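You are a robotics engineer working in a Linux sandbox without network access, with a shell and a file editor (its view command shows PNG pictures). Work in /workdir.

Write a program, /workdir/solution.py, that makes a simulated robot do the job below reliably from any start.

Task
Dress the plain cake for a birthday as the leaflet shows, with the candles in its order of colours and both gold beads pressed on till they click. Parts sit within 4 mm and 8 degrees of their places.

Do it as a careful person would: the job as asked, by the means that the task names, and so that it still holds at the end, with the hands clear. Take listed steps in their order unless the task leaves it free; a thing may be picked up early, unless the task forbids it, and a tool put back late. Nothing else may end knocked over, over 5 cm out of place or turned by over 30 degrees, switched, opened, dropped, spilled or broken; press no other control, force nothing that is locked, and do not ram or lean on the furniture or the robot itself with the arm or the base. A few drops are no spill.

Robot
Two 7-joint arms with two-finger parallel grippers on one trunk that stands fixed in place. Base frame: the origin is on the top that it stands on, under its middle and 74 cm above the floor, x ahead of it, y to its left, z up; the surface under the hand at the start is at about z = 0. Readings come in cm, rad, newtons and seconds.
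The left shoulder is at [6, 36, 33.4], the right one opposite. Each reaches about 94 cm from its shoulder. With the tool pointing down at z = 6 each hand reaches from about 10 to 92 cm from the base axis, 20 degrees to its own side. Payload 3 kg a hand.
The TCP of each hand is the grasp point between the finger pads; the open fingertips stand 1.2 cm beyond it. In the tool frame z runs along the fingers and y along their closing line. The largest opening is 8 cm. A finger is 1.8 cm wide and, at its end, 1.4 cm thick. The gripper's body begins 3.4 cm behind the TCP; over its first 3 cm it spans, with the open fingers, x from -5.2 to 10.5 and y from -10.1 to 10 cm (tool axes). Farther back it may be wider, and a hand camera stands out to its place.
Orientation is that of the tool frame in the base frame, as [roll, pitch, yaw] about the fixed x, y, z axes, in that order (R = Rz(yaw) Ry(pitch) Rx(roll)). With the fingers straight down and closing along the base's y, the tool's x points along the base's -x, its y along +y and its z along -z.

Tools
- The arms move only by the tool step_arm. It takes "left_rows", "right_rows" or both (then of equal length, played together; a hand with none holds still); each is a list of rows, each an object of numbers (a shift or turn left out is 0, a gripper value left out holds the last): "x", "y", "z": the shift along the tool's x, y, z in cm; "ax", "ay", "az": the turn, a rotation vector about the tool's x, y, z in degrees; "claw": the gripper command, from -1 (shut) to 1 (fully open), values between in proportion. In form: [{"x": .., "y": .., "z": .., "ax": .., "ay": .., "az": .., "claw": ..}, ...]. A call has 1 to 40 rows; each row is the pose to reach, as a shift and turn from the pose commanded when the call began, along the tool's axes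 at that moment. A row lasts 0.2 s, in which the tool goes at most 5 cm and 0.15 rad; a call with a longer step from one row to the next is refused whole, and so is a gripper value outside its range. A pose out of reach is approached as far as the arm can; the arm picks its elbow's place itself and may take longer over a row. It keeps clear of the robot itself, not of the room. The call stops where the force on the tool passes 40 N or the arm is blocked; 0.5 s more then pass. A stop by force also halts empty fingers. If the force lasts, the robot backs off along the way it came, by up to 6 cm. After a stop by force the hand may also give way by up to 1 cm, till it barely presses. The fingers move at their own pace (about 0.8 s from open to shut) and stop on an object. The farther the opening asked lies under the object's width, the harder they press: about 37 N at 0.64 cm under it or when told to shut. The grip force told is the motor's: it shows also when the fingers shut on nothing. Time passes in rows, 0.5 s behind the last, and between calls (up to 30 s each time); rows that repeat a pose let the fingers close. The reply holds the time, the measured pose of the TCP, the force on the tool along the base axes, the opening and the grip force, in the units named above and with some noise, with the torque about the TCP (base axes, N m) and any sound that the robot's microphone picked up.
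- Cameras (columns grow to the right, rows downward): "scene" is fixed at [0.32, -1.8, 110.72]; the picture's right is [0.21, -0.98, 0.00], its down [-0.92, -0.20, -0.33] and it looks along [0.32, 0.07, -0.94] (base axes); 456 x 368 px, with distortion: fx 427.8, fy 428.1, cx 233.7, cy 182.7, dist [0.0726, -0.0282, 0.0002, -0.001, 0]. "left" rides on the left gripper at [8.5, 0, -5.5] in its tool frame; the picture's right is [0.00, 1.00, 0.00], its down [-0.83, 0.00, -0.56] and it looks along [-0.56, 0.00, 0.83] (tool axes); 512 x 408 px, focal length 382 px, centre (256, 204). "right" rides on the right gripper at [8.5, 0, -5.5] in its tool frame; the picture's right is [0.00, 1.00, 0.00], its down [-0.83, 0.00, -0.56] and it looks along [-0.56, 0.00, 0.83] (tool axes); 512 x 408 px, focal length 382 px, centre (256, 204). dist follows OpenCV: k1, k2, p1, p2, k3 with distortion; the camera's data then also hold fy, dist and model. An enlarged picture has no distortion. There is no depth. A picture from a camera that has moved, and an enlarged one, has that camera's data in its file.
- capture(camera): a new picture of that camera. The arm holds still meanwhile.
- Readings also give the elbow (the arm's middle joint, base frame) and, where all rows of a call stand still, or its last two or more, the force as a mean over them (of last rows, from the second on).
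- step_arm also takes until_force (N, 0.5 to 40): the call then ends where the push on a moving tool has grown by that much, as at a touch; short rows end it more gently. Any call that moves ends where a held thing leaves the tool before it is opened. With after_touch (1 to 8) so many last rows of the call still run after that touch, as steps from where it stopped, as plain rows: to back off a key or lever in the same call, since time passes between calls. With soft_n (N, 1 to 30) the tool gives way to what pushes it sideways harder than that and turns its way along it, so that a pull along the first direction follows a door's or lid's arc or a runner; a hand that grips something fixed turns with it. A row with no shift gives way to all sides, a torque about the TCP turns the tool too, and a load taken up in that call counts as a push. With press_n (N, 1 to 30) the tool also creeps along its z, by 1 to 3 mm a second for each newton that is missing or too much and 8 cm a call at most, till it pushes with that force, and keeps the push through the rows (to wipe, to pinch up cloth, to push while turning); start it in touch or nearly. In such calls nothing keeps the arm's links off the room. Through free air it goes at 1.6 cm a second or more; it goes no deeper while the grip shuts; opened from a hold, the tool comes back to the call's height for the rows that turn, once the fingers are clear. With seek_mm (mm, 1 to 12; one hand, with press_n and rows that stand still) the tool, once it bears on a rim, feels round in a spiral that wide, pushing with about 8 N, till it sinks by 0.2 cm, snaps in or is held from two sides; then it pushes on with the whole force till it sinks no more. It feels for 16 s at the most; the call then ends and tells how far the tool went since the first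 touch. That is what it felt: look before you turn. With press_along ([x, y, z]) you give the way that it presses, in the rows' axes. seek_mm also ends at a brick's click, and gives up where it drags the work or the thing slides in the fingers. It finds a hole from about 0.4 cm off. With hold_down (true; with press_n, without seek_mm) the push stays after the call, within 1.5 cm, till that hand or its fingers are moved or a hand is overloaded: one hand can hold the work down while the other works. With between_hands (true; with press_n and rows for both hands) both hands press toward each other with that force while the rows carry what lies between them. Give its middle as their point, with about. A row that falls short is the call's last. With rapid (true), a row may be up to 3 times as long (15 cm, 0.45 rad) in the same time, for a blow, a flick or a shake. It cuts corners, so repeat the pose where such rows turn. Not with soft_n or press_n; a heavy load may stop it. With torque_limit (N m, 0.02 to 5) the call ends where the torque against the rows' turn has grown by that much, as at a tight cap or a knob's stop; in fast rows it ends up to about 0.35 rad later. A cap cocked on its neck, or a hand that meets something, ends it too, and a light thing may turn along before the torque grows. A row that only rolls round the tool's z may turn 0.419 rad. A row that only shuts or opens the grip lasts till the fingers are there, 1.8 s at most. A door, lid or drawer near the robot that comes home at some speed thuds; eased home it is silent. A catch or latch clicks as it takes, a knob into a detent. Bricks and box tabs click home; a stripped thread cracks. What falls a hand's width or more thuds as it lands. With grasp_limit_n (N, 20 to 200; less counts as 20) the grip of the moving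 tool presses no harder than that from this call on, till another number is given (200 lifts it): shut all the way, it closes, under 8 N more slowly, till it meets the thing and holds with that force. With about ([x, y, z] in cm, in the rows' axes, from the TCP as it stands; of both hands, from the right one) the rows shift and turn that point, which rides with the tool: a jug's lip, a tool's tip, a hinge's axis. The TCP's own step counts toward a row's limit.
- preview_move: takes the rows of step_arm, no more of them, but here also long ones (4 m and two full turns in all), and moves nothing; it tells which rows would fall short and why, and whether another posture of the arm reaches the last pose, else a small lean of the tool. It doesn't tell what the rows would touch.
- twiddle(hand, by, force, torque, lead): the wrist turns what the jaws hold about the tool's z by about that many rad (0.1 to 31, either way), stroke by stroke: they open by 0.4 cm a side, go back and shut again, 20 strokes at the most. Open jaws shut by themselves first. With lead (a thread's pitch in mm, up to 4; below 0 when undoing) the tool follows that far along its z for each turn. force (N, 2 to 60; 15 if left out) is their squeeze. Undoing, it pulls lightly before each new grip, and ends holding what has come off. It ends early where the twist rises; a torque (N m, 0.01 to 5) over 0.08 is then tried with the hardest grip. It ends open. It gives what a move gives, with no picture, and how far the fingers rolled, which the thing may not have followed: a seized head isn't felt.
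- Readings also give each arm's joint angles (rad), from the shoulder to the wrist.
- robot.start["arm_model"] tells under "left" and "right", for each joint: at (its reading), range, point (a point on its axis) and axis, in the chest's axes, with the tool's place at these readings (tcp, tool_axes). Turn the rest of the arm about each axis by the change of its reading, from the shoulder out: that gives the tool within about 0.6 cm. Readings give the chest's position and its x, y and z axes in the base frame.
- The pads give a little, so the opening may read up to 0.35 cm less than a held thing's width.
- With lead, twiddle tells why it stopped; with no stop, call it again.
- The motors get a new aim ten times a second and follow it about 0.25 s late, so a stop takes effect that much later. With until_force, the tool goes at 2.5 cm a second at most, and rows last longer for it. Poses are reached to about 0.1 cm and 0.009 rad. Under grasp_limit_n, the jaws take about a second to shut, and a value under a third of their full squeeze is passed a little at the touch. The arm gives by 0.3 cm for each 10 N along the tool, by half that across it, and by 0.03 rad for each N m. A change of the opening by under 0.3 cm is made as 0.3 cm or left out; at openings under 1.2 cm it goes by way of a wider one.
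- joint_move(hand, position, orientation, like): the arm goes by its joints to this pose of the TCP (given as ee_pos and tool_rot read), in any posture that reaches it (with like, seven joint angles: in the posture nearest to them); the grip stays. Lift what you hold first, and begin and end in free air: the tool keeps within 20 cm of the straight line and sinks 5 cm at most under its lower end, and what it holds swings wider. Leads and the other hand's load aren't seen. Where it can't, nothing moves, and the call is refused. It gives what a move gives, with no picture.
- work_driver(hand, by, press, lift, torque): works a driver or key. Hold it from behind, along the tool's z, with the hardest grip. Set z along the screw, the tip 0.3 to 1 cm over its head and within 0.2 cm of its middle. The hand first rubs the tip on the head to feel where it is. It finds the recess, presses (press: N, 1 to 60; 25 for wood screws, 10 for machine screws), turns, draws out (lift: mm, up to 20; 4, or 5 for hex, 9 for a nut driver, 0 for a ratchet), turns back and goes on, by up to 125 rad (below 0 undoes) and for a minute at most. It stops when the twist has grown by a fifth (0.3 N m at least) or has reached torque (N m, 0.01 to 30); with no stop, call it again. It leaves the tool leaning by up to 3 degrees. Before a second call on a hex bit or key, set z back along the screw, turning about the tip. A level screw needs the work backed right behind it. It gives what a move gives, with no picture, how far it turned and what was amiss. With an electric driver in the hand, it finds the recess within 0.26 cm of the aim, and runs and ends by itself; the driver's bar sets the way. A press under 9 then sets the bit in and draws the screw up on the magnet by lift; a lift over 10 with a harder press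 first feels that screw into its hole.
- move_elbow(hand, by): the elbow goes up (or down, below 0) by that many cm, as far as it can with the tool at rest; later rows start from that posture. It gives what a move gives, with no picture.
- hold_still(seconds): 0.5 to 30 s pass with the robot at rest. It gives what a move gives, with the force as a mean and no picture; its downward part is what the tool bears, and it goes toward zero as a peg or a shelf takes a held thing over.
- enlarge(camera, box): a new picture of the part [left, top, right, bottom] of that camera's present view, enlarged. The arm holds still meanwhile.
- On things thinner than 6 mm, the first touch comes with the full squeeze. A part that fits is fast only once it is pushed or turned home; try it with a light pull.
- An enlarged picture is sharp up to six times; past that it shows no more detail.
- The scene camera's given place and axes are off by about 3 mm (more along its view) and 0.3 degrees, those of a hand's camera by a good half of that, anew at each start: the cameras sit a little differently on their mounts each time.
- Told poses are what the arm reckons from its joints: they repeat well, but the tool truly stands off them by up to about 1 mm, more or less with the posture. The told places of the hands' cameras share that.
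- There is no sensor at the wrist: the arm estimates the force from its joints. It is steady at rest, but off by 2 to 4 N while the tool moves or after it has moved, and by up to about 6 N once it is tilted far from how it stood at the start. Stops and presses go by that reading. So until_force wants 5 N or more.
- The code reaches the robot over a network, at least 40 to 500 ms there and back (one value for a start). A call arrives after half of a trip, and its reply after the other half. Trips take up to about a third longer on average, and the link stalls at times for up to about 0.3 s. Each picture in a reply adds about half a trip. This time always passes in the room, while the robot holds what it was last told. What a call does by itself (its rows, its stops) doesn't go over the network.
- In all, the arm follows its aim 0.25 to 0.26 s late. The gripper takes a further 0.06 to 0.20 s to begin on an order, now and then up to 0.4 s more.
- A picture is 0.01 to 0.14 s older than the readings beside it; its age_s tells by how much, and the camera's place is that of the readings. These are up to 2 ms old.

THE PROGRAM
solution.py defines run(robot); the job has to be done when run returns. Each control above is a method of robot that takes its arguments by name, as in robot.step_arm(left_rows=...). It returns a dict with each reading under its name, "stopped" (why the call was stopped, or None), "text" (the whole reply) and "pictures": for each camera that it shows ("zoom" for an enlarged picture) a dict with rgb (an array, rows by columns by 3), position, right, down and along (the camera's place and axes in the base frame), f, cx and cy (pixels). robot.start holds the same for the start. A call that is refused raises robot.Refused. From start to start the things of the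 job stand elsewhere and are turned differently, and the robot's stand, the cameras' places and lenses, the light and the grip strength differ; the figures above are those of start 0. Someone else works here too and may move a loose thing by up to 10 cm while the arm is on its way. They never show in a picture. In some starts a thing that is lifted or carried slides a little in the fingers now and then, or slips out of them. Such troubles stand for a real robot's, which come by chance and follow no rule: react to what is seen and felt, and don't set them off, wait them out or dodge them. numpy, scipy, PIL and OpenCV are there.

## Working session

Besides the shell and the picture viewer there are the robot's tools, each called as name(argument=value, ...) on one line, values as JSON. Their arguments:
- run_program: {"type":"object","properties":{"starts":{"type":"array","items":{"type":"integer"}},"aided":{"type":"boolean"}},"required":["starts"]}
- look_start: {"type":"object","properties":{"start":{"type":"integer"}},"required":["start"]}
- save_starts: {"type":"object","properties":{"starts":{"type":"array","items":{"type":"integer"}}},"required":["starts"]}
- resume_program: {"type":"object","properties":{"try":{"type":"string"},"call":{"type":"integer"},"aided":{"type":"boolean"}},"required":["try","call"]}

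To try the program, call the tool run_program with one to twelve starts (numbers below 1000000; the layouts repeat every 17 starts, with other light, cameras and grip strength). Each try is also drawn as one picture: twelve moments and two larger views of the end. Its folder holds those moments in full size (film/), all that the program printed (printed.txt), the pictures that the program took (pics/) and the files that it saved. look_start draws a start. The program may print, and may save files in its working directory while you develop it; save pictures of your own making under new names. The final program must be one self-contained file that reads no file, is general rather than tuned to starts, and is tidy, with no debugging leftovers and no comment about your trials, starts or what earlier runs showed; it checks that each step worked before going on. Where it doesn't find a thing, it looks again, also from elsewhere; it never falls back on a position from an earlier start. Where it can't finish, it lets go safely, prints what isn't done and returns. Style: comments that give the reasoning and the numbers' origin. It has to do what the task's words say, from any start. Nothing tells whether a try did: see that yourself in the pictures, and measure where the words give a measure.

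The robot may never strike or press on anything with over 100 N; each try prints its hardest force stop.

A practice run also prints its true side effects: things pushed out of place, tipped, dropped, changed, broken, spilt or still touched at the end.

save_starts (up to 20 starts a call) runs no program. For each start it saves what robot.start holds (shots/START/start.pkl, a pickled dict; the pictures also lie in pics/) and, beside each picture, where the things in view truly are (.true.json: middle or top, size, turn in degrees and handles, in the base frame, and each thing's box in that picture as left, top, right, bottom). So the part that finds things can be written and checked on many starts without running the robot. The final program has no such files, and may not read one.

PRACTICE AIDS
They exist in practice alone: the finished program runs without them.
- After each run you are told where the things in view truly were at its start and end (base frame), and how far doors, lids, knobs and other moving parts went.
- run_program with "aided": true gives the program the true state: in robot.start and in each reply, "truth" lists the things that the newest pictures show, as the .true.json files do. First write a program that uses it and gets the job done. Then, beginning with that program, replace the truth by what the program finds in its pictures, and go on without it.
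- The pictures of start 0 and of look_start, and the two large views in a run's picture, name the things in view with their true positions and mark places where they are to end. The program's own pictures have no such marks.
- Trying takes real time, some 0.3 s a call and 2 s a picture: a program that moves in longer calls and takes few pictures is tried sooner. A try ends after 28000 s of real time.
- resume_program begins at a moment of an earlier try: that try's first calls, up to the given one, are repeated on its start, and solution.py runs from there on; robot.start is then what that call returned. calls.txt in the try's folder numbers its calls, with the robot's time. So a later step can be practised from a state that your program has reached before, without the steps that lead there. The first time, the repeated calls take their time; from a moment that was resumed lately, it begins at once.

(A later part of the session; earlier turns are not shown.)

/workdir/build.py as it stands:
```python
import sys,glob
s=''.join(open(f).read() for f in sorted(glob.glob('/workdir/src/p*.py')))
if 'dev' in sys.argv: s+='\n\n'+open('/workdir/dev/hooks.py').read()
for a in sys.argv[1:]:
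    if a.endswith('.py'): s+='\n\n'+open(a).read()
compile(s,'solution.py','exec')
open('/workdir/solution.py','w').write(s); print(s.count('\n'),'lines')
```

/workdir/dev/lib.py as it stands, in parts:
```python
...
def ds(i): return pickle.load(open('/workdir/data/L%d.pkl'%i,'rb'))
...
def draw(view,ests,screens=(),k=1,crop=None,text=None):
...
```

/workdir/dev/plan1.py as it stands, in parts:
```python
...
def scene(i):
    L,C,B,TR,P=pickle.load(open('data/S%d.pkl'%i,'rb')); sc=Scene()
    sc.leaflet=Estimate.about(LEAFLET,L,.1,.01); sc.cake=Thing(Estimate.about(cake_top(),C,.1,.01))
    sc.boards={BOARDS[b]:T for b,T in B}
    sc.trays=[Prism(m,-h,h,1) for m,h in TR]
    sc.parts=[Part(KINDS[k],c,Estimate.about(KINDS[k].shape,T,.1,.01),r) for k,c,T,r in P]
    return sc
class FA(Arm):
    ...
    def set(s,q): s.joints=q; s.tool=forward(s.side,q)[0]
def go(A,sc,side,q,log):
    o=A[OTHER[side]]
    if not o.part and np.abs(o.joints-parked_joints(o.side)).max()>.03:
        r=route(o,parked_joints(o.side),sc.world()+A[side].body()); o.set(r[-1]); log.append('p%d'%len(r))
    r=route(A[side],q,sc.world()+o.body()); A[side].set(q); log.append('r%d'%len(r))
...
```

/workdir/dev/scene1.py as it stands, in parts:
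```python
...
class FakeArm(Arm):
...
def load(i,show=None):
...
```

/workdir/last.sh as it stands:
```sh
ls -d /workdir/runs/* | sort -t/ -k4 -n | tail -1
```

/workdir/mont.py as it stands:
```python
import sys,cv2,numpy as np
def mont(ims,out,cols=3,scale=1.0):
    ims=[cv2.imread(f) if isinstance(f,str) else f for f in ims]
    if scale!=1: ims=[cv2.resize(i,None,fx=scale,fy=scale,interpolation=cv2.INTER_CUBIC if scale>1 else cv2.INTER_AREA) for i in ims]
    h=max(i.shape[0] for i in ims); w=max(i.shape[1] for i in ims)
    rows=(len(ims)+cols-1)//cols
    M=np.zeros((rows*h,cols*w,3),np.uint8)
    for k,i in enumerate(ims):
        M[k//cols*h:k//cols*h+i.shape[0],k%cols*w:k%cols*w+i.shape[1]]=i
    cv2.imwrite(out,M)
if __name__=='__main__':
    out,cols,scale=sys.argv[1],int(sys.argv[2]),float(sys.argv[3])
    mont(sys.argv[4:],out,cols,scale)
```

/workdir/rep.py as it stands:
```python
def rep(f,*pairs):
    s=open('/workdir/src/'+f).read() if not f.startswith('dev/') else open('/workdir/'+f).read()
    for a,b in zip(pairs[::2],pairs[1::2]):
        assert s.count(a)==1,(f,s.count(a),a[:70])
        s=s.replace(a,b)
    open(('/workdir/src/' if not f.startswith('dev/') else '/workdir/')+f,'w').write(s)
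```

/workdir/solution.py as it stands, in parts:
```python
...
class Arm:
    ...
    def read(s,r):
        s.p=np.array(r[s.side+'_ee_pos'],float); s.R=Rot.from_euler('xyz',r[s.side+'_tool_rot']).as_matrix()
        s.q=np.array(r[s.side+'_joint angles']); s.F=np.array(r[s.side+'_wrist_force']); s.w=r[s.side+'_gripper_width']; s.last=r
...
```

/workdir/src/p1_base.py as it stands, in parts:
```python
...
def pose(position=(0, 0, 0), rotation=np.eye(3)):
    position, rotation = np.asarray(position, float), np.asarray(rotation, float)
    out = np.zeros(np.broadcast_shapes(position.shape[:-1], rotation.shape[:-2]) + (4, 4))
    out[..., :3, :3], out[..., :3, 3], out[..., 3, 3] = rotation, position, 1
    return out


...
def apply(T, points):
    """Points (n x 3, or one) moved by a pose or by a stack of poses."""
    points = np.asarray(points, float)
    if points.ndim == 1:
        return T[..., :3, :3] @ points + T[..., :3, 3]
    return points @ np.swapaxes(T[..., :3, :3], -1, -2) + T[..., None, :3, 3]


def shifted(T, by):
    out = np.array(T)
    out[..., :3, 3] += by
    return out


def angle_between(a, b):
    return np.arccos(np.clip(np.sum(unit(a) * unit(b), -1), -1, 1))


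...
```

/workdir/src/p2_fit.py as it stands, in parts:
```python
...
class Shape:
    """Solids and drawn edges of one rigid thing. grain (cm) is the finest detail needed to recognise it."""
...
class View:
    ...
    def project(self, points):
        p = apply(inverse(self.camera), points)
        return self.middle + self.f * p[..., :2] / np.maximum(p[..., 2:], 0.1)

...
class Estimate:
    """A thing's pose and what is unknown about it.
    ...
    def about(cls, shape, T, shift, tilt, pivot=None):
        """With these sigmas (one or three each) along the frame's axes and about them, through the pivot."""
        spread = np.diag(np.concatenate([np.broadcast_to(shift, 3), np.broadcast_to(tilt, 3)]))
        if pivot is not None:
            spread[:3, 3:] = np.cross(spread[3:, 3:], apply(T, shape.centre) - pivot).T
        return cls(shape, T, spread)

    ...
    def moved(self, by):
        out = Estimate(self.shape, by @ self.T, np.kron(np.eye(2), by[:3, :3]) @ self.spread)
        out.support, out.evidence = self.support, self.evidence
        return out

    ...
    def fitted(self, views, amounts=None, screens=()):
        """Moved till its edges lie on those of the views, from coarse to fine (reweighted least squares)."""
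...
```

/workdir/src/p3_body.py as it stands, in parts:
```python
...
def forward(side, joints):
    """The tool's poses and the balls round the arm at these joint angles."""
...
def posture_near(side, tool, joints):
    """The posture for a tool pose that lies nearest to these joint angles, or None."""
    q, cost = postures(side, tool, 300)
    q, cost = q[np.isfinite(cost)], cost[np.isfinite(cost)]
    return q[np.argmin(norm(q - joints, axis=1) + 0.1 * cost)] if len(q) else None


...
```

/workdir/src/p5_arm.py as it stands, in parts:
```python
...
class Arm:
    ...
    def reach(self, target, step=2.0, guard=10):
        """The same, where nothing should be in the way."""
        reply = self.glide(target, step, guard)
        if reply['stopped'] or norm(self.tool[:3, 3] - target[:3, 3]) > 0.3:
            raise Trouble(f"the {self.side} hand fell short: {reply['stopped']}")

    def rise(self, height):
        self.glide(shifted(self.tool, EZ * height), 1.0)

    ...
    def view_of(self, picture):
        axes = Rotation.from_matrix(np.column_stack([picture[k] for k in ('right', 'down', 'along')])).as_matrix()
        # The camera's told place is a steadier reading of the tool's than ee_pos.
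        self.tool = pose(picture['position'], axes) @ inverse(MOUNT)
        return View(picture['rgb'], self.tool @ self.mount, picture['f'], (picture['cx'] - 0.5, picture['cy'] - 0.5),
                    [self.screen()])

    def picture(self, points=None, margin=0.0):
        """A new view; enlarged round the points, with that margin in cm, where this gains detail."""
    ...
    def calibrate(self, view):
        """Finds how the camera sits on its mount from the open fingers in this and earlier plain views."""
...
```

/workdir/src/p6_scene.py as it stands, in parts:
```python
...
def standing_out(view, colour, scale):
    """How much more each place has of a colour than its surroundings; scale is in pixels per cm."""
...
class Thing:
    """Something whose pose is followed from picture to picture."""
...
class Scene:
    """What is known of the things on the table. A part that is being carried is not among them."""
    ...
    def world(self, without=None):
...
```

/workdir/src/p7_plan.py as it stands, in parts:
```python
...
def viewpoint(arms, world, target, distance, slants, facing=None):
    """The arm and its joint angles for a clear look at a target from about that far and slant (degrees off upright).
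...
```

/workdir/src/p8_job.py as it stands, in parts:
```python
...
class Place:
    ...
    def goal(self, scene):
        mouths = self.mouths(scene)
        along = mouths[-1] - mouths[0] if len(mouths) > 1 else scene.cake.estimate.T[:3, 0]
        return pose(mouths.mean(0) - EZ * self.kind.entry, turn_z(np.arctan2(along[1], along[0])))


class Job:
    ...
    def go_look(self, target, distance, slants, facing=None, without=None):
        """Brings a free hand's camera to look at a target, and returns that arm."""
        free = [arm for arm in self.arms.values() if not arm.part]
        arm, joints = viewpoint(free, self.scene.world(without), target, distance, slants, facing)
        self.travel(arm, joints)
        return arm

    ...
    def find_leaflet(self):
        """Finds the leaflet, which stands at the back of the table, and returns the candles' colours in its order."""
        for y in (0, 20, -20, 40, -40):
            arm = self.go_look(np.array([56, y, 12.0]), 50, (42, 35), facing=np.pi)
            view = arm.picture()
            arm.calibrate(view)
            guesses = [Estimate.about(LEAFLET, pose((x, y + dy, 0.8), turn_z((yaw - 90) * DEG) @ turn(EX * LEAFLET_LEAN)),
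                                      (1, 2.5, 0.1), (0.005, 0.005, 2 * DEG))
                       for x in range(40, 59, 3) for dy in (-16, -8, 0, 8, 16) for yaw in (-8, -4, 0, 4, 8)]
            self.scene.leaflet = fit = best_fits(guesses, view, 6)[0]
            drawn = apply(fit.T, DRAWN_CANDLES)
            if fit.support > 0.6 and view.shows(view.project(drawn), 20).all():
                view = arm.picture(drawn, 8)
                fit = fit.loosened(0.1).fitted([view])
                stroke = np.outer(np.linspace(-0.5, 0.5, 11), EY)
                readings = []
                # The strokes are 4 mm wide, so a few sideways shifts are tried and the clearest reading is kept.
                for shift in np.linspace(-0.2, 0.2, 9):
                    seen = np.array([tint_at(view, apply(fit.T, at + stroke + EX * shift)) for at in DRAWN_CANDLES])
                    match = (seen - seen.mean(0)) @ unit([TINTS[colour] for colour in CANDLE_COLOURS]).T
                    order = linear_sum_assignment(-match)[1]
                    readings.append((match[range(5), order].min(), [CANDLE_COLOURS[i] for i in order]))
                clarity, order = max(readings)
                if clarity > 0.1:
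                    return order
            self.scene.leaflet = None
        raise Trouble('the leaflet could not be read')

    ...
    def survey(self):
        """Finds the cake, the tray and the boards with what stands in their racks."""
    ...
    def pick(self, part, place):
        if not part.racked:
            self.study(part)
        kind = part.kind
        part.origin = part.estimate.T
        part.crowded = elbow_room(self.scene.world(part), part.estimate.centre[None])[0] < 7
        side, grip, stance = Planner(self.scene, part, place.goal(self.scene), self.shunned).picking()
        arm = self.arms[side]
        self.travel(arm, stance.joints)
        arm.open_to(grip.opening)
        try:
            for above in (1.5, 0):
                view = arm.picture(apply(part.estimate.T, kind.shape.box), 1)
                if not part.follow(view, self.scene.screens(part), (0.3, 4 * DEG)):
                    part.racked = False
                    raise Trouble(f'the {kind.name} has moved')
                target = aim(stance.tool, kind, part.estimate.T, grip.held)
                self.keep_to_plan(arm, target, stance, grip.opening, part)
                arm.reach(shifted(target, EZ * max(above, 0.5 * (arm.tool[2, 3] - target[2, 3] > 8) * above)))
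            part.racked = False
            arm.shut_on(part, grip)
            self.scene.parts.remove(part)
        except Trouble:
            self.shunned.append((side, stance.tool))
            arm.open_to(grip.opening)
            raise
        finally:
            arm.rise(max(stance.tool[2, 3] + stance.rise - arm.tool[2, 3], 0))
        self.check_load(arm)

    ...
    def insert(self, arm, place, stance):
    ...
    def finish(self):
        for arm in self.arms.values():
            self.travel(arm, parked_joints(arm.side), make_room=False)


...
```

```bash
cd /workdir; df -h . | tail -1; cat > dev/hooks.py <<'E'
# ---- DEV HOOKS
import time as _time, pickle as _pickle, traceback as _tb, sys as _sys
np.set_printoptions(precision=2, suppress=True, linewidth=200)
class _D: t=0; n=0; rec=[]; f=None; depth=0; truth=[]; quiet=False
def _log(*a):
    if _D.f is None: _D.f=open('log.txt','w')
    print('%4d %5.0f %4.0f'%(_D.n,_D.t,_time.process_time()),' '*_D.depth+' '.join(str(x) for x in a),file=_D.f,flush=True)
class _Rec:
    def __init__(s,robot):
        s.robot,s.Refused,s.start=robot,robot.Refused,robot.start
        _D.rec.append(('start',{},robot.start))
    def __getattr__(s,name):
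        def call(**k):
            _D.n+=1
            try: r=getattr(s.robot,name)(**k)
            except s.Refused as e:
                _D.rec.append((name,k,str(e))); _log('REFUSED',name,e); raise
            _D.t=r.get('time',_D.t)
            if r.get('truth'): _D.truth=r['truth']
            if r.get('stopped'): _log('STOPPED',name,r['stopped'])
            for l in r['text'].split('\n'):
                if 'heard' in l: _log('HEARD',l)
            _D.rec.append((name,k,{**r,'pictures':{c:{**p,'rgb':None} for c,p in r.get('pictures',{}).items()}}))
            return r
        return call
def _est(e): return '%s t%.0f s%.2f e%.1f'%(e.centre,angle_between(e.T[:3,2],EZ)/DEG,e.support,e.evidence)
def _err(e):
    c=[t for t in _D.truth if 'centre' in t]
    if not c: return ''
    t=min(c,key=lambda t:norm(np.array(t['centre'])-e.centre)); d=e.centre-t['centre']
    return 'err %s t%s'%(d,t.get('tilt')) if norm(d)<3 else 'err ?'
def _wrap(cls,name,before=None,after=None):
    f=getattr(cls,name)
    def g(*a,**k):
        if before: _log(name,before(*a,**k)); _D.depth+=1
        try: r=f(*a,**k)
        except Trouble as e:
            if not getattr(e,'logged',0): _log('TROUBLE in',name,e); e.logged=1
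            raise
        finally:
            if before: _D.depth-=1
        if after: _log(name,'->',after(r,*a,**k))
        return r
    setattr(cls,name,g)
def _tilt(T): return '%s p%.0f y%.0f'%(T[:3,3].round(1),angle_between(T[:3,2],-EZ)/DEG,np.arctan2(-T[1,0],-T[0,0])/DEG)
_wrap(Job,'fill',lambda s,p:'===== '+p.name)
_wrap(Job,'find_leaflet',lambda s:'',lambda r,s:(r,_est(s.scene.leaflet)))
_wrap(Job,'survey',lambda s:'',lambda r,s:(_est(s.scene.cake.estimate),len(s.scene.boards),[p.colour for p in s.scene.parts]))
_wrap(Job,'examine',None,lambda r,s,arm,spot,k,c:'%s %s %s'%(c,spot,[_est(p.estimate) for p in s.scene.parts[-1:] if norm((p.estimate.centre-spot)[:2])<3]))
_wrap(Job,'study',lambda s,p:p.kind.name+' '+_est(p.estimate),lambda r,s,p:_est(p.estimate)+' '+_err(p.estimate))
_wrap(Job,'pick',lambda s,p,pl:p.kind.name)
_wrap(Job,'go_look',None,lambda r,*a,**k:r.side+' '+_tilt(r.tool))
_wrap(Job,'see_load',None,lambda r,s,arm,*a:'%s s%.2f d%s a%.1f %s'%(r,arm.held.support,arm.held.centre-apply(arm.grip.held,arm.held.shape.centre),angle_between(arm.held.T[:3,2],arm.grip.held[:3,2])/DEG,_err(arm.held.moved(arm.tool))))
_wrap(Job,'hand_over',lambda s,g,m:g.side)
_wrap(Job,'lay_down',lambda s,a,st:a.side+' '+_tilt(st.tool))
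_wrap(Job,'insert',lambda s,a,p,st:a.side+' '+_tilt(st.tool))
_wrap(Job,'press_bead',None,lambda r,s,arm,home:(r,arm.tool[2,3]-home[2,3]))
_wrap(Job,'push_home',None,lambda r,s,arm,k,home:(r,(arm.tool-home)[:3,3],arm.force))
_wrap(Job,'sits',None,lambda r,s,arm,p,pl:(r,_est(p.estimate),p.estimate.centre-apply(pl.goal(s.scene),p.kind.shape.centre),_err(p.estimate)))
_wrap(Planner,'picking',None,lambda r,s:'%s %s held %s a%.0f rise %s'%(r[0],_tilt(r[2].tool),r[1].held[:3,3],angle_between(r[1].held[:3,2],-EZ)/DEG,r[2].rise))
_wrap(Arm,'shut_on',None,lambda r,s,p,g:'%.2f of %.2f'%(s.opening,g.width))
_follow=Thing.follow
def _f(s,view,*a,**k):
    c=s.estimate.centre; r=_follow(s,view,*a,**k)
    _log('follow',getattr(getattr(s,'kind',0),'name','cake'),r,'d',s.estimate.centre-c,_est(s.estimate),_err(s.estimate) if hasattr(s,'kind') else ''); return r
Thing.follow=_f
_run=run
def run(robot):
    try: (globals().get('probe') or _run)(_Rec(robot))
    except Exception: _log(_tb.format_exc()); print(_tb.format_exc()[-500:])
    finally:
        _log('END')
        if not _D.quiet: _pickle.dump(_D.rec,open('rec.pkl','wb'))
E
python3 - <<'E'
from rep import rep
rep('p8_job.py','if fit.support > 0.6 and view.shows','if fit.support > 0.35 and view.shows',
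"arm.reach(shifted(target, EZ * max(above, 0.5 * (arm.tool[2, 3] - target[2, 3] > 8) * above)))","arm.reach(shifted(target, EZ * above))")
E
cat > dev/probe1.py <<'E'
def probe(robot):
    job=Job(robot)
    for arm in job.arms.values(): arm.rise(14)
    print(job.find_leaflet()); job.survey()
    c=np.mean([t.middle[:3,3] for t in job.scene.trays],0)
    for d,sl,f in ((35,(0,10),None),(35,(25,),-np.pi/2),(35,(25,),np.pi),(35,(25,),0),(30,(60,),-np.pi/2),(30,(60,),np.pi)):
        try: job.go_look(c,d,sl,f).picture()
        except Trouble as e: print(e)
    job.finish()
E
python3 build.py dev dev/probe1.py
```

```text
/dev/vda        252G  2.4G   79G   3% /
2050 lines
```

run_program(starts=[4], aided=true)

```text
start 4: the program ran to its end; ended at 7 s after 2 calls; force stops 0; side effects: none; picture: runs/020_start4/film.png
truly, at the start (base frame, cm): iced plain cake middle [22.0, -2.1, 3.8], turned -97.0 degrees; candle holder middle [28.2, 31.7, 1.9], turned 41.0 degrees; red candle middle [33.5, 22.1, 4.4], turned -90.0 degrees; candle holder middle [34.5, 42.2, 1.9], turned -125.0 degrees; yellow candle middle [33.5, 35.3, 4.4], turned -90.0 degrees; candle holder middle [28.7, 28.9, 1.9], turned -80.0 degrees; green candle middle [33.5, 17.7, 4.4], turned -90.0 degrees; blue candle middle [33.5, 26.5, 4.4], turned -90.0 degrees; purple candle middle [33.5, 30.9, 4.4], turned -90.0 degrees; banner pole middle [36.7, -28.8, 8.4], turned -88.0 degrees; banner pole middle [37.0, -38.8, 8.4], turned -88.0 degrees; birthday banner middle [22.9, -38.5, 2.3], turned -143.0 degrees; pole bead middle [27.2, -22.7, 1.7], turned -152.0 degrees; birthday cake leaflet middle [55.2, 6.5, 13.3], turned -87.0 degrees; candle board middle [29.5,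 26.5, 1.6], turned -90.0 degrees; checked tea towel middle [30.7, 52.4, 2.2], its own corners [[22.4, 59.6, 0.5], [22.4, 46.3, 0.5], [38.0, 45.6, 4.0], [35.0, 59.6, 0.6]], 21% lying open
truly, at the end (base frame, cm): iced plain cake middle [22.0, -2.1, 3.8], turned -97.0 degrees; candle holder middle [28.2, 31.7, 1.9], turned 41.0 degrees; red candle middle [33.5, 22.1, 4.4], turned -90.0 degrees; candle holder middle [34.5, 42.2, 1.9], turned -125.0 degrees; yellow candle middle [33.5, 35.3, 4.4], turned -90.0 degrees; candle holder middle [28.7, 28.9, 1.9], turned -80.0 degrees; green candle middle [33.5, 17.7, 4.4], turned -90.0 degrees; blue candle middle [33.5, 26.5, 4.4], turned -90.0 degrees; purple candle middle [33.5, 30.9, 4.4], turned -90.0 degrees; banner pole middle [36.7, -28.8, 8.4], turned -88.0 degrees; banner pole middle [37.0, -38.8, 8.4], turned -88.0 degrees; birthday banner middle [22.9, -38.5, 2.3], turned -143.0 degrees; pole bead middle [27.2, -22.7, 1.7], turned -152.0 degrees
k(np.array([56, y, 12.0]), 50, (42, 35), facing=np.pi)
  File "solution.py", line 2002, in g
    try: r=f(*a,**k)
           ~^^^^^^^^
  File "solution.py", line 1607, in go_look
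    arm, joints = viewpoint(free, self.scene.world(without), target, distance, slants, facing)
                  ~~~~~~~~~^^^^^^^^^^^^^^^^^^^^^^^^^^^^^^^^^^^^^^^^^^^^^^^^^^^^^^^^^^^^^^^^^^^
  File "solution.py", line 1311, in viewpoint
    raise Trouble('no place to look from')
<run_path>.Trouble: no place to look from
```

```bash
cd /workdir; python3 - <<'E'
from rep import rep
rep('p8_job.py','arm = self.go_look(np.array([56, y, 12.0]), 50, (42, 35), facing=np.pi)','arm = self.go_look(np.array([42, y, 27.0]), 30, (42, 35), facing=np.pi)')
E
cat > /tmp/a.py <<'E'
import sys; sys.path.insert(0,'/workdir/dev')
from plan1 import *
sc=Scene(); A={s:FA(s) for s in SHOULDER}
st=pickle.load(open('shots/4/start.pkl','rb'))
for s,a in A.items():
    q=np.array(st[s+'_joint angles']); a.set(posture_near(s,shifted(forward(s,q)[0],EZ*14),q)); print(a.tool[:3,3])
log=[]
a,q=viewpoint(list(A.values()),sc.world(),np.array([42,0,27.]),30,(42,35),np.pi); go(A,sc,a.side,q,log); print(a.side,q,a.tool,log)
sc.leaflet=scene(4).leaflet
for p in Job.OUTLOOKS:
    t=time.time()
    a,q=viewpoint(list(A.values()),sc.world(),p,55,(0,10,20)); go(A,sc,a.side,q,log); print(a.side,q,(a.tool@MOUNT)[:3,3],log[-2:],time.time()-t)
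E
python3 /tmp/a.py && python3 build.py dev dev/probe1.py
```

```text
[57.071 33.228 44.649]
[ 63.555 -20.452  45.189]
right [ 0.666 -0.452  0.285  2.232  0.015  1.264  0.924] [[-0.991 -0.     0.135 31.109]
 [ 0.     1.     0.     0.   ]
 [-0.135  0.    -0.991 44.941]
 [ 0.     0.     0.     1.   ]] ['p1', 'r1']
left [-0.556 -0.034  1.141  1.773  0.475  1.786  0.847] [36. -0. 55.] ['p1', 'r1'] 1.0264182090759277
right [ 0.017 -0.304  0.012  2.05   0.178  1.968  0.31 ] [ 36. -30.  55.] ['p1', 'r1'] 0.8773674964904785
left [ 0.017 -0.304  0.012  2.05   0.178  1.968  0.31 ] [36. 30. 55.] ['p1', 'r1'] 0.833329439163208
right [ 0.4   -0.584  0.111  2.312  0.47   1.851  0.771] [ 22. -12.  55.] ['p1', 'r1'] 0.8431527614593506
left [ 0.4   -0.584  0.111  2.312  0.47   1.851  0.771] [22. 12. 55.] ['p1', 'r1'] 0.951897382736206
right [-0.077  0.104 -0.024  1.585 -0.061  2.047 -0.113] [ 48. -42.  55.] ['p1', 'r1'] 0.680884599685669
left [-0.077  0.104 -0.024  1.585 -0.061  2.047 -0.113] [48. 42. 55.] ['p1', 'r1'] 0.5623393058776855
right [-0.385 -0.476 -0.149  2.195 -0.22   1.997 -0.267] [ 24. -54.  55.] ['p1', 'r1'] 0.2583632469177246
left [-0.385 -0.476 -0.149  2.195 -0.22   1.997 -0.267] [24. 54. 55.] ['p1', 'r1'] 0.0668940544128418
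left [0.379 0.215 0.169 1.482 0.403 1.858 0.847] [44.  0. 55.] ['r1', 'r1'] 0.3412909507751465
2050 lines
```

run_program(starts=[4], aided=true)

```text
start 4: the program ran to its end; ended at 76 s after 46 calls; force stops 0; side effects: none; picture: runs/021_start4/film.png
truly, at the start (base frame, cm): iced plain cake middle [22.0, -2.1, 3.8], turned -97.0 degrees; candle holder middle [28.2, 31.7, 1.9], turned 41.0 degrees; red candle middle [33.5, 22.1, 4.4], turned -90.0 degrees; candle holder middle [34.5, 42.2, 1.9], turned -125.0 degrees; yellow candle middle [33.5, 35.3, 4.4], turned -90.0 degrees; candle holder middle [28.7, 28.9, 1.9], turned -80.0 degrees; green candle middle [33.5, 17.7, 4.4], turned -90.0 degrees; blue candle middle [33.5, 26.5, 4.4], turned -90.0 degrees; purple candle middle [33.5, 30.9, 4.4], turned -90.0 degrees; banner pole middle [36.7, -28.8, 8.4], turned -88.0 degrees; banner pole middle [37.0, -38.8, 8.4], turned -88.0 degrees; birthday banner middle [22.9, -38.5, 2.3], turned -143.0 degrees; pole bead middle [27.2, -22.7, 1.7], turned -152.0 degrees; birthday cake leaflet middle [55.2, 6.5, 13.3], turned -87.0 degrees; candle board middle [29.5, 26.5, 1.6], turned -90.0 degrees; checked tea towel middle [30.7, 52.4, 2.2], its own corners [[22.4, 59.6, 0.5], [22.4, 46.3, 0.5], [38.0, 45.6, 4.0], [35.0, 59.6, 0.6]], 21% lying open
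truly, at the end (base frame, cm): iced plain cake middle [22.0, -2.1, 3.8], turned -97.0 degrees; candle holder middle [28.2, 31.7, 1.9], turned 41.0 degrees; red candle middle [33.5, 22.1, 4.4], turned -90.0 degrees; candle holder middle [34.5, 42.2, 1.9], turned -125.0 degrees; yellow candle middle [33.5, 35.3, 4.4], turned -90.0 degrees; candle holder middle [28.7, 28.9, 1.9], turned -80.0 degrees; green candle middle [33.5, 17.7, 4.4], turned -90.0 degrees; blue candle middle [33.5, 26.5, 4.4], turned -90.0 degrees; purple candle middle [33.5, 30.9, 4.4], turned -90.0 degrees; banner pole middle [36.7, -28.8, 8.4], turned -88.0 degrees; banner pole middle [37.0, -38.8, 8.4], turned -88.0 degrees; birthday banner middle [22.9, -38.5, 2.3], turned -143.0 degrees; pole bead middle [27.2, -22.7, 1.7], turned -152.0 degrees; checked tea towel middle [30.7, 52.4, 2.2], its own corners [[22.4, 59.6, 0.5], [22.4, 46.3, 0.5], [38.0, 45.6, 4.0], [35.0, 59.6, 0.6]], 21% lying open; small blue tray middle [30.5, 52.5, 2.0], turned -90.0 degrees; banner board middle [29.8, -34.0, 1.6], turned -88.0 degrees
['red', 'yellow', 'green', 'blue', 'purple']
```

```bash
cd /workdir; R=$(./last.sh); echo $R; cat $R/log.txt | cut -c1-220; ls $R/pics | grep png | tr '\n' ' '; cat $R/calls.txt | head -8 | cut -c1-200
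```

```text
bash: ./last.sh: Permission denied
cat: /log.txt: No such file or directory
ls: cannot access '/pics': No such file or directory
cat: /calls.txt: No such file or directory
```

```bash
cd /workdir; chmod +x last.sh; R=$(./last.sh); echo $R; cat $R/log.txt | cut -c1-220; ls $R/pics | grep png | tr '\n' ' '; cat $R/calls.txt | head -8 | cut -c1-200
```

```text
/workdir/runs/021_start4
   2     7    1 find_leaflet 
   6    14    1  go_look -> right [31.1 -0.  45. ] p8 y-0
   8    14    3 find_leaflet -> (['red', 'yellow', 'green', 'blue', 'purple'], '[53.25  6.13 13.85] t60 s0.57 e61.4')
   8    14    3 survey 
  12    24    3  go_look -> left [39.8  1.  45.6] p34 y15
  19    34    6  go_look -> right [ 39.8 -31.1  45.6] p34 y-15
  25    43    7  go_look -> left [39.8 31.  45.6] p34 y15
  26    43    8 survey -> ('[22.2  -2.15  7.51] t0 s0.00 e0.0', 2, ['purple', 'blue', 'red', 'green', 'gold', 'gold'])
  28    46    8 go_look -> left [34.2 53.7 28.4] p34 y15
  31    50    8 go_look -> left [32.3 45.7 27.7] p9 y105
  34    55    9 go_look -> left [23.4 54.6 27.7] p9 y-15
  37    62   11 go_look -> left [36.7 56.4 27.7] p9 y-150
  40    66   12 go_look -> left [45.8 48.6 16.4] p26 y165
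  43    69   12 go_look -> left [46.3 52.7 16.4] p26 y180
  46    76   12 END
000_left.png 000_right.png 000_scene.png 009_right.png 010_zoom.png 017_left.png 018_zoom.png 019_zoom.png 025_right.png 026_zoom.png 032_left.png 036_left.png 040_left.png 044_left.png 048_left.png 052_left.png 055_left.png 1 3.7 s step_arm
2 7.3 s step_arm
3 9.2 s joint_move
4 10.4 s hold_still
5 13.2 s joint_move
6 14.3 s hold_still
7 14.4 s capture
8 16.1 s enlarge
```

```bash
cd /workdir; R=$(./last.sh); cd $R/pics; python3 /workdir/mont.py /workdir/v/a.png 3 0.9 019_zoom.png 036_left.png 040_left.png 044_left.png 052_left.png 055_left.png
```

```text
(no output)
```

View /workdir/v/a.png

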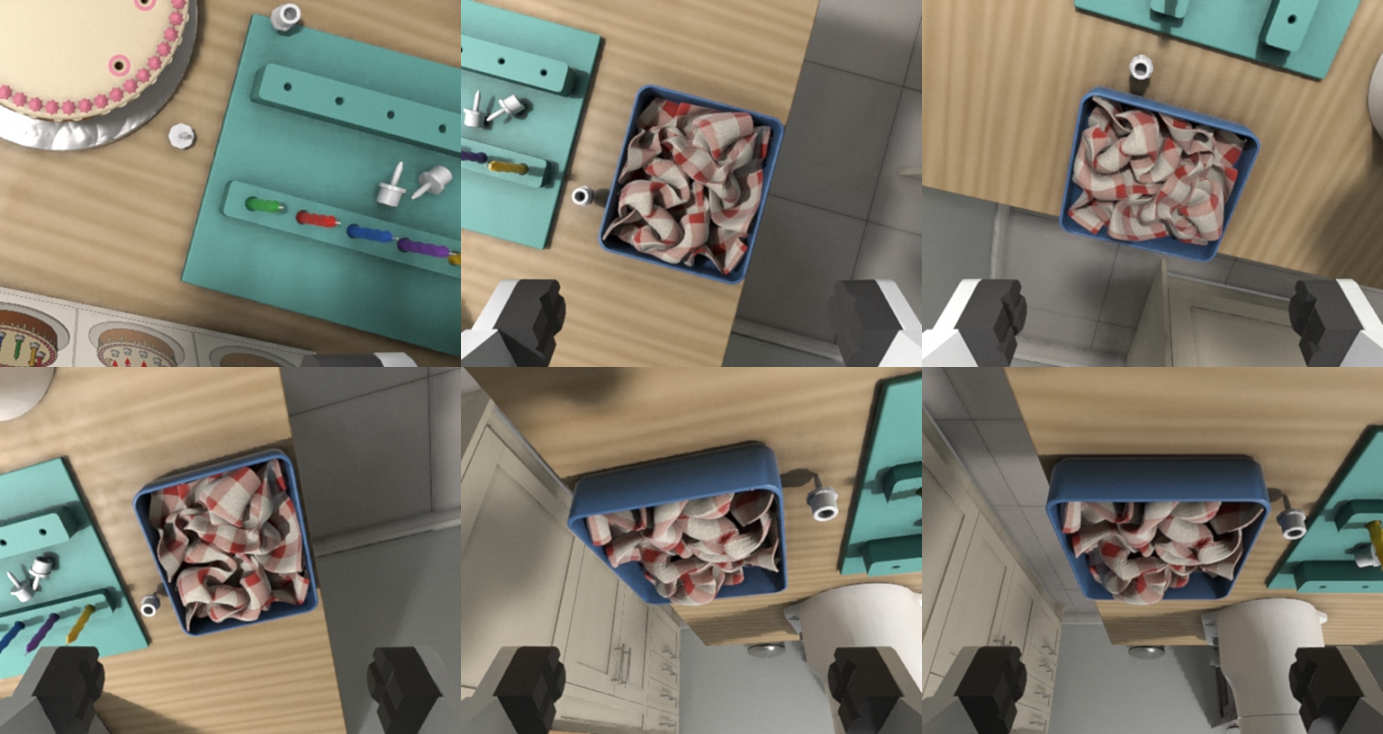

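```bash
cd /workdir; cat > dev/replay.py <<'E'
"""python3 dev/replay.py RUN [own]: re-runs src (or the run's own solution.py) on the recorded replies."""
import sys,glob,pickle,os,re
sys.path.insert(0,'/workdir'); sys.path.insert(0,'/workdir/dev')
import cv2,numpy as np
class End(BaseException): pass
def rundir(r):
    if r=='last': return sorted(glob.glob('/workdir/runs/*'),key=lambda s:int(os.path.basename(s).split('_')[0]))[-1]
    return r if os.path.isdir(r) else glob.glob('/workdir/runs/*%s'%r)[-1]
def records(run):
    run=rundir(run); rec=pickle.load(open(run+'/rec.pkl','rb'))
    files=sorted((f for f in glob.glob(run+'/pics/*.png') if not os.path.basename(f).startswith('000')),key=lambda f:int(os.path.basename(f).split('_')[0]))
    k=0
    for n,a,r in rec[1:]:
        if not isinstance(r,str):
            for p in r['pictures'].values(): p['file']=files[k]; k+=1
    return rec
def filled(p):
    if p['rgb'] is None: p['rgb']=cv2.imread(p['file'])[:,:,::-1].copy()
    return p
class Replay:
    class Refused(Exception): pass
    def __init__(s,run,upto=10**9):
        s.rec=records(run); s.start=s.rec[0][2]; s.i=0; s.upto=upto
    def __getattr__(s,name):
        def call(**k):
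            s.i+=1
            if s.i>=len(s.rec) or s.i>s.upto: raise End('end')
            n,a,r=s.rec[s.i]
            if n!=name: raise End('diverged at %d: %s for %s'%(s.i,name,n))
            if isinstance(r,str): raise s.Refused(r)
            return {**r,'pictures':{c:filled(dict(p)) for c,p in r['pictures'].items()}}
        return call
def program(run,own=True):
    G={}
    if own: exec(compile(open(rundir(run)+'/solution.py').read(),rundir(run)+'/solution.py','exec'),G)
    else:
        for f in sorted(glob.glob('/workdir/src/p*.py'))+['/workdir/dev/hooks.py']: exec(compile(open(f).read(),f,'exec'),G)
    G['_D'].quiet=True; G['_D'].f=open('/workdir/v/replay.txt','w'); return G
def play(run,G,upto=10**9):
    """Returns the local variables of each frame at the moment of call upto+1."""
    try: G['run'](Replay(run,upto))
    except End as e:
        print(e); tb=e.__traceback__; F={}
        while tb: F[tb.tb_frame.f_code.co_name]=dict(tb.tb_frame.f_locals); tb=tb.tb_next
        return F
if __name__=='__main__':
    play(sys.argv[1],program(sys.argv[1],'own' in sys.argv))
E
cat > /tmp/a.py <<'E'
import sys; sys.path.insert(0,'/workdir/dev')
from scene1 import *
import replay
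rec=replay.records('021_start4'); P=[(a['camera'],replay.filled(p)) for n,a,r in rec[1:] for p in r['pictures'].values()]
A=FakeArm()
for c,p in P:
    if c=='left' and p['f']<400: A.calibrate(A.view_of(p))
V=[A.view_of(p) for c,p in P[-6:]]
def rounded(hx,hy,r,z):
    a=np.arange(4)[:,None]*np.pi/2+np.linspace(0,np.pi/2,4)
    c=np.array([(1,1),(-1,1),(-1,-1),(1,-1)])*(hx-r,hy-r)
    pts=[(c[i,0]+r*np.cos(t),c[i,1]+r*np.sin(t),z) for i in range(4) for t in a[i]]
    return pts+pts[:1]
ims=[]
for hx,hy in itertools.product((8.2,8.3,8.4,8.5),(7.3,7.4,7.5)):
    S=Shape((0,0,4),.15,.3,chains=[rounded(hx,hy,1.2,4)])
    f=Estimate.about(S,pose((30.5,52.5,0)),(.3,.3,.3),(.001,.001,.02)).fitted(V); print(hx,hy,f.T[:3,3],round(f.support,2))
S=Shape((0,0,4),.15,.3,chains=[rounded(8.3,7.4,1.2,4),rounded(8.3,7.4,1.2,0)])
f=Estimate.about(S,pose((30.5,52.5,0)),(.01,.01,.01),(.001,.001,.001))
mont([draw(v,f,k=2,crop=600) for v in (V[0],V[1],V[5])],'v/a.png',3,.9)
E
python3 /tmp/a.py
```

```text
8.2 7.3 [30.541 52.628  0.07 ] 0.67
8.2 7.4 [30.507 52.64  -0.003] 0.68
8.2 7.5 [30.504 52.521 -0.009] 0.54
8.3 7.3 [30.429 52.634  0.049] 0.7
8.3 7.4 [30.364 52.633 -0.04 ] 0.76
8.3 7.5 [30.36  52.529 -0.051] 0.63
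8.4 7.3 [30.495 52.63   0.113] 0.67
8.4 7.4 [30.355 52.633 -0.035] 0.67
8.4 7.5 [30.382 52.522 -0.04 ] 0.54
8.5 7.3 [30.503 52.628  0.098] 0.61
8.5 7.4 [30.524 52.627 -0.063] 0.7
8.5 7.5 [30.523 52.534 -0.078] 0.59
```

View /workdir/v/a.png

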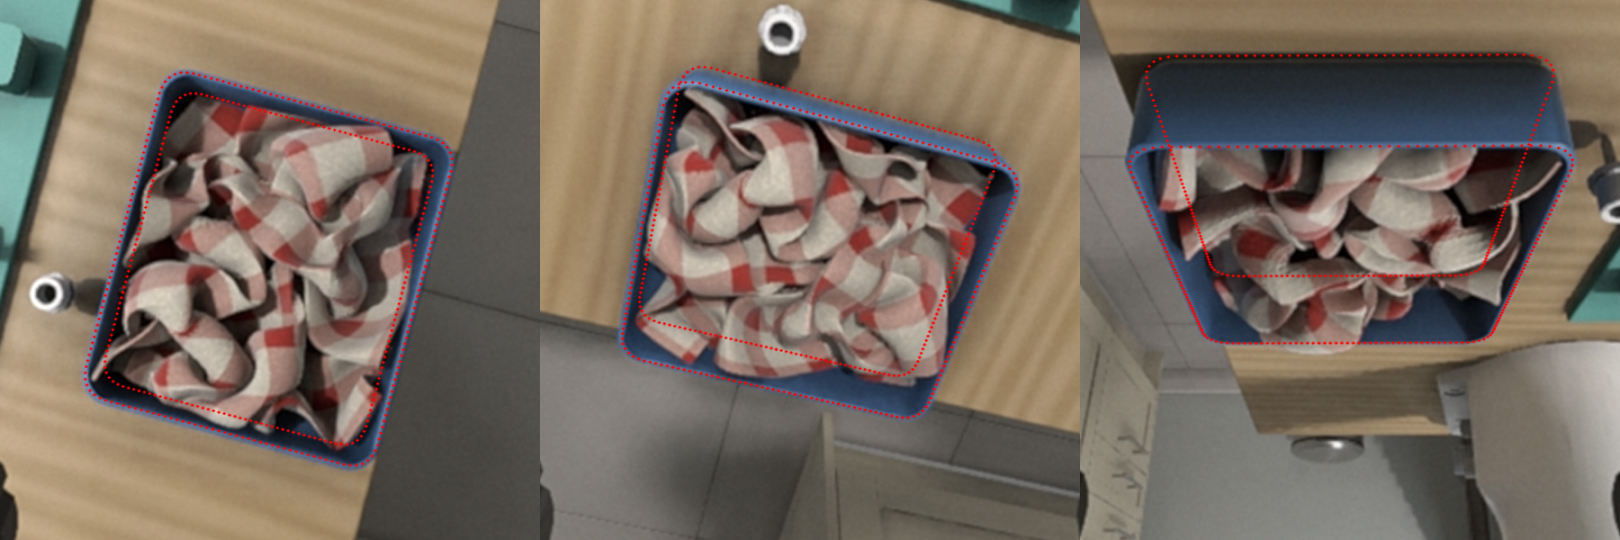

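```bash
cd /workdir; cat > /tmp/a.py <<'E'
import sys; sys.path.insert(0,'/workdir/dev')
from scene1 import *
ims=[]
for i in (0,7,10,12,14,3):
    data,seen=ds(i); A=FakeArm(); c=[np.array(t['centre']) for (n,_),t in seen.items() if n=='birthday banner'][0]
    S=[A.view_of(d['pic']) for d in data if d['tag']=='survey']; v=min(S,key=lambda v:norm(v.eye-c))
    sc=standing_out(v,'pink',v.f/v.eye[2]); p=v.project(c)
    f=lambda im:cv2.resize(cv2.getRectSubPix(im,(130,130),tuple(map(float,p))),None,fx=2,fy=2)
    ims.append(np.vstack([f(v.rgb[:,:,::-1].copy()),f(cv2.cvtColor(np.clip(sc*1000,0,255).astype(np.uint8),cv2.COLOR_GRAY2BGR))]))
mont(ims,'v/a.png',6)
E
python3 /tmp/a.py
```

```text
(no output)
```

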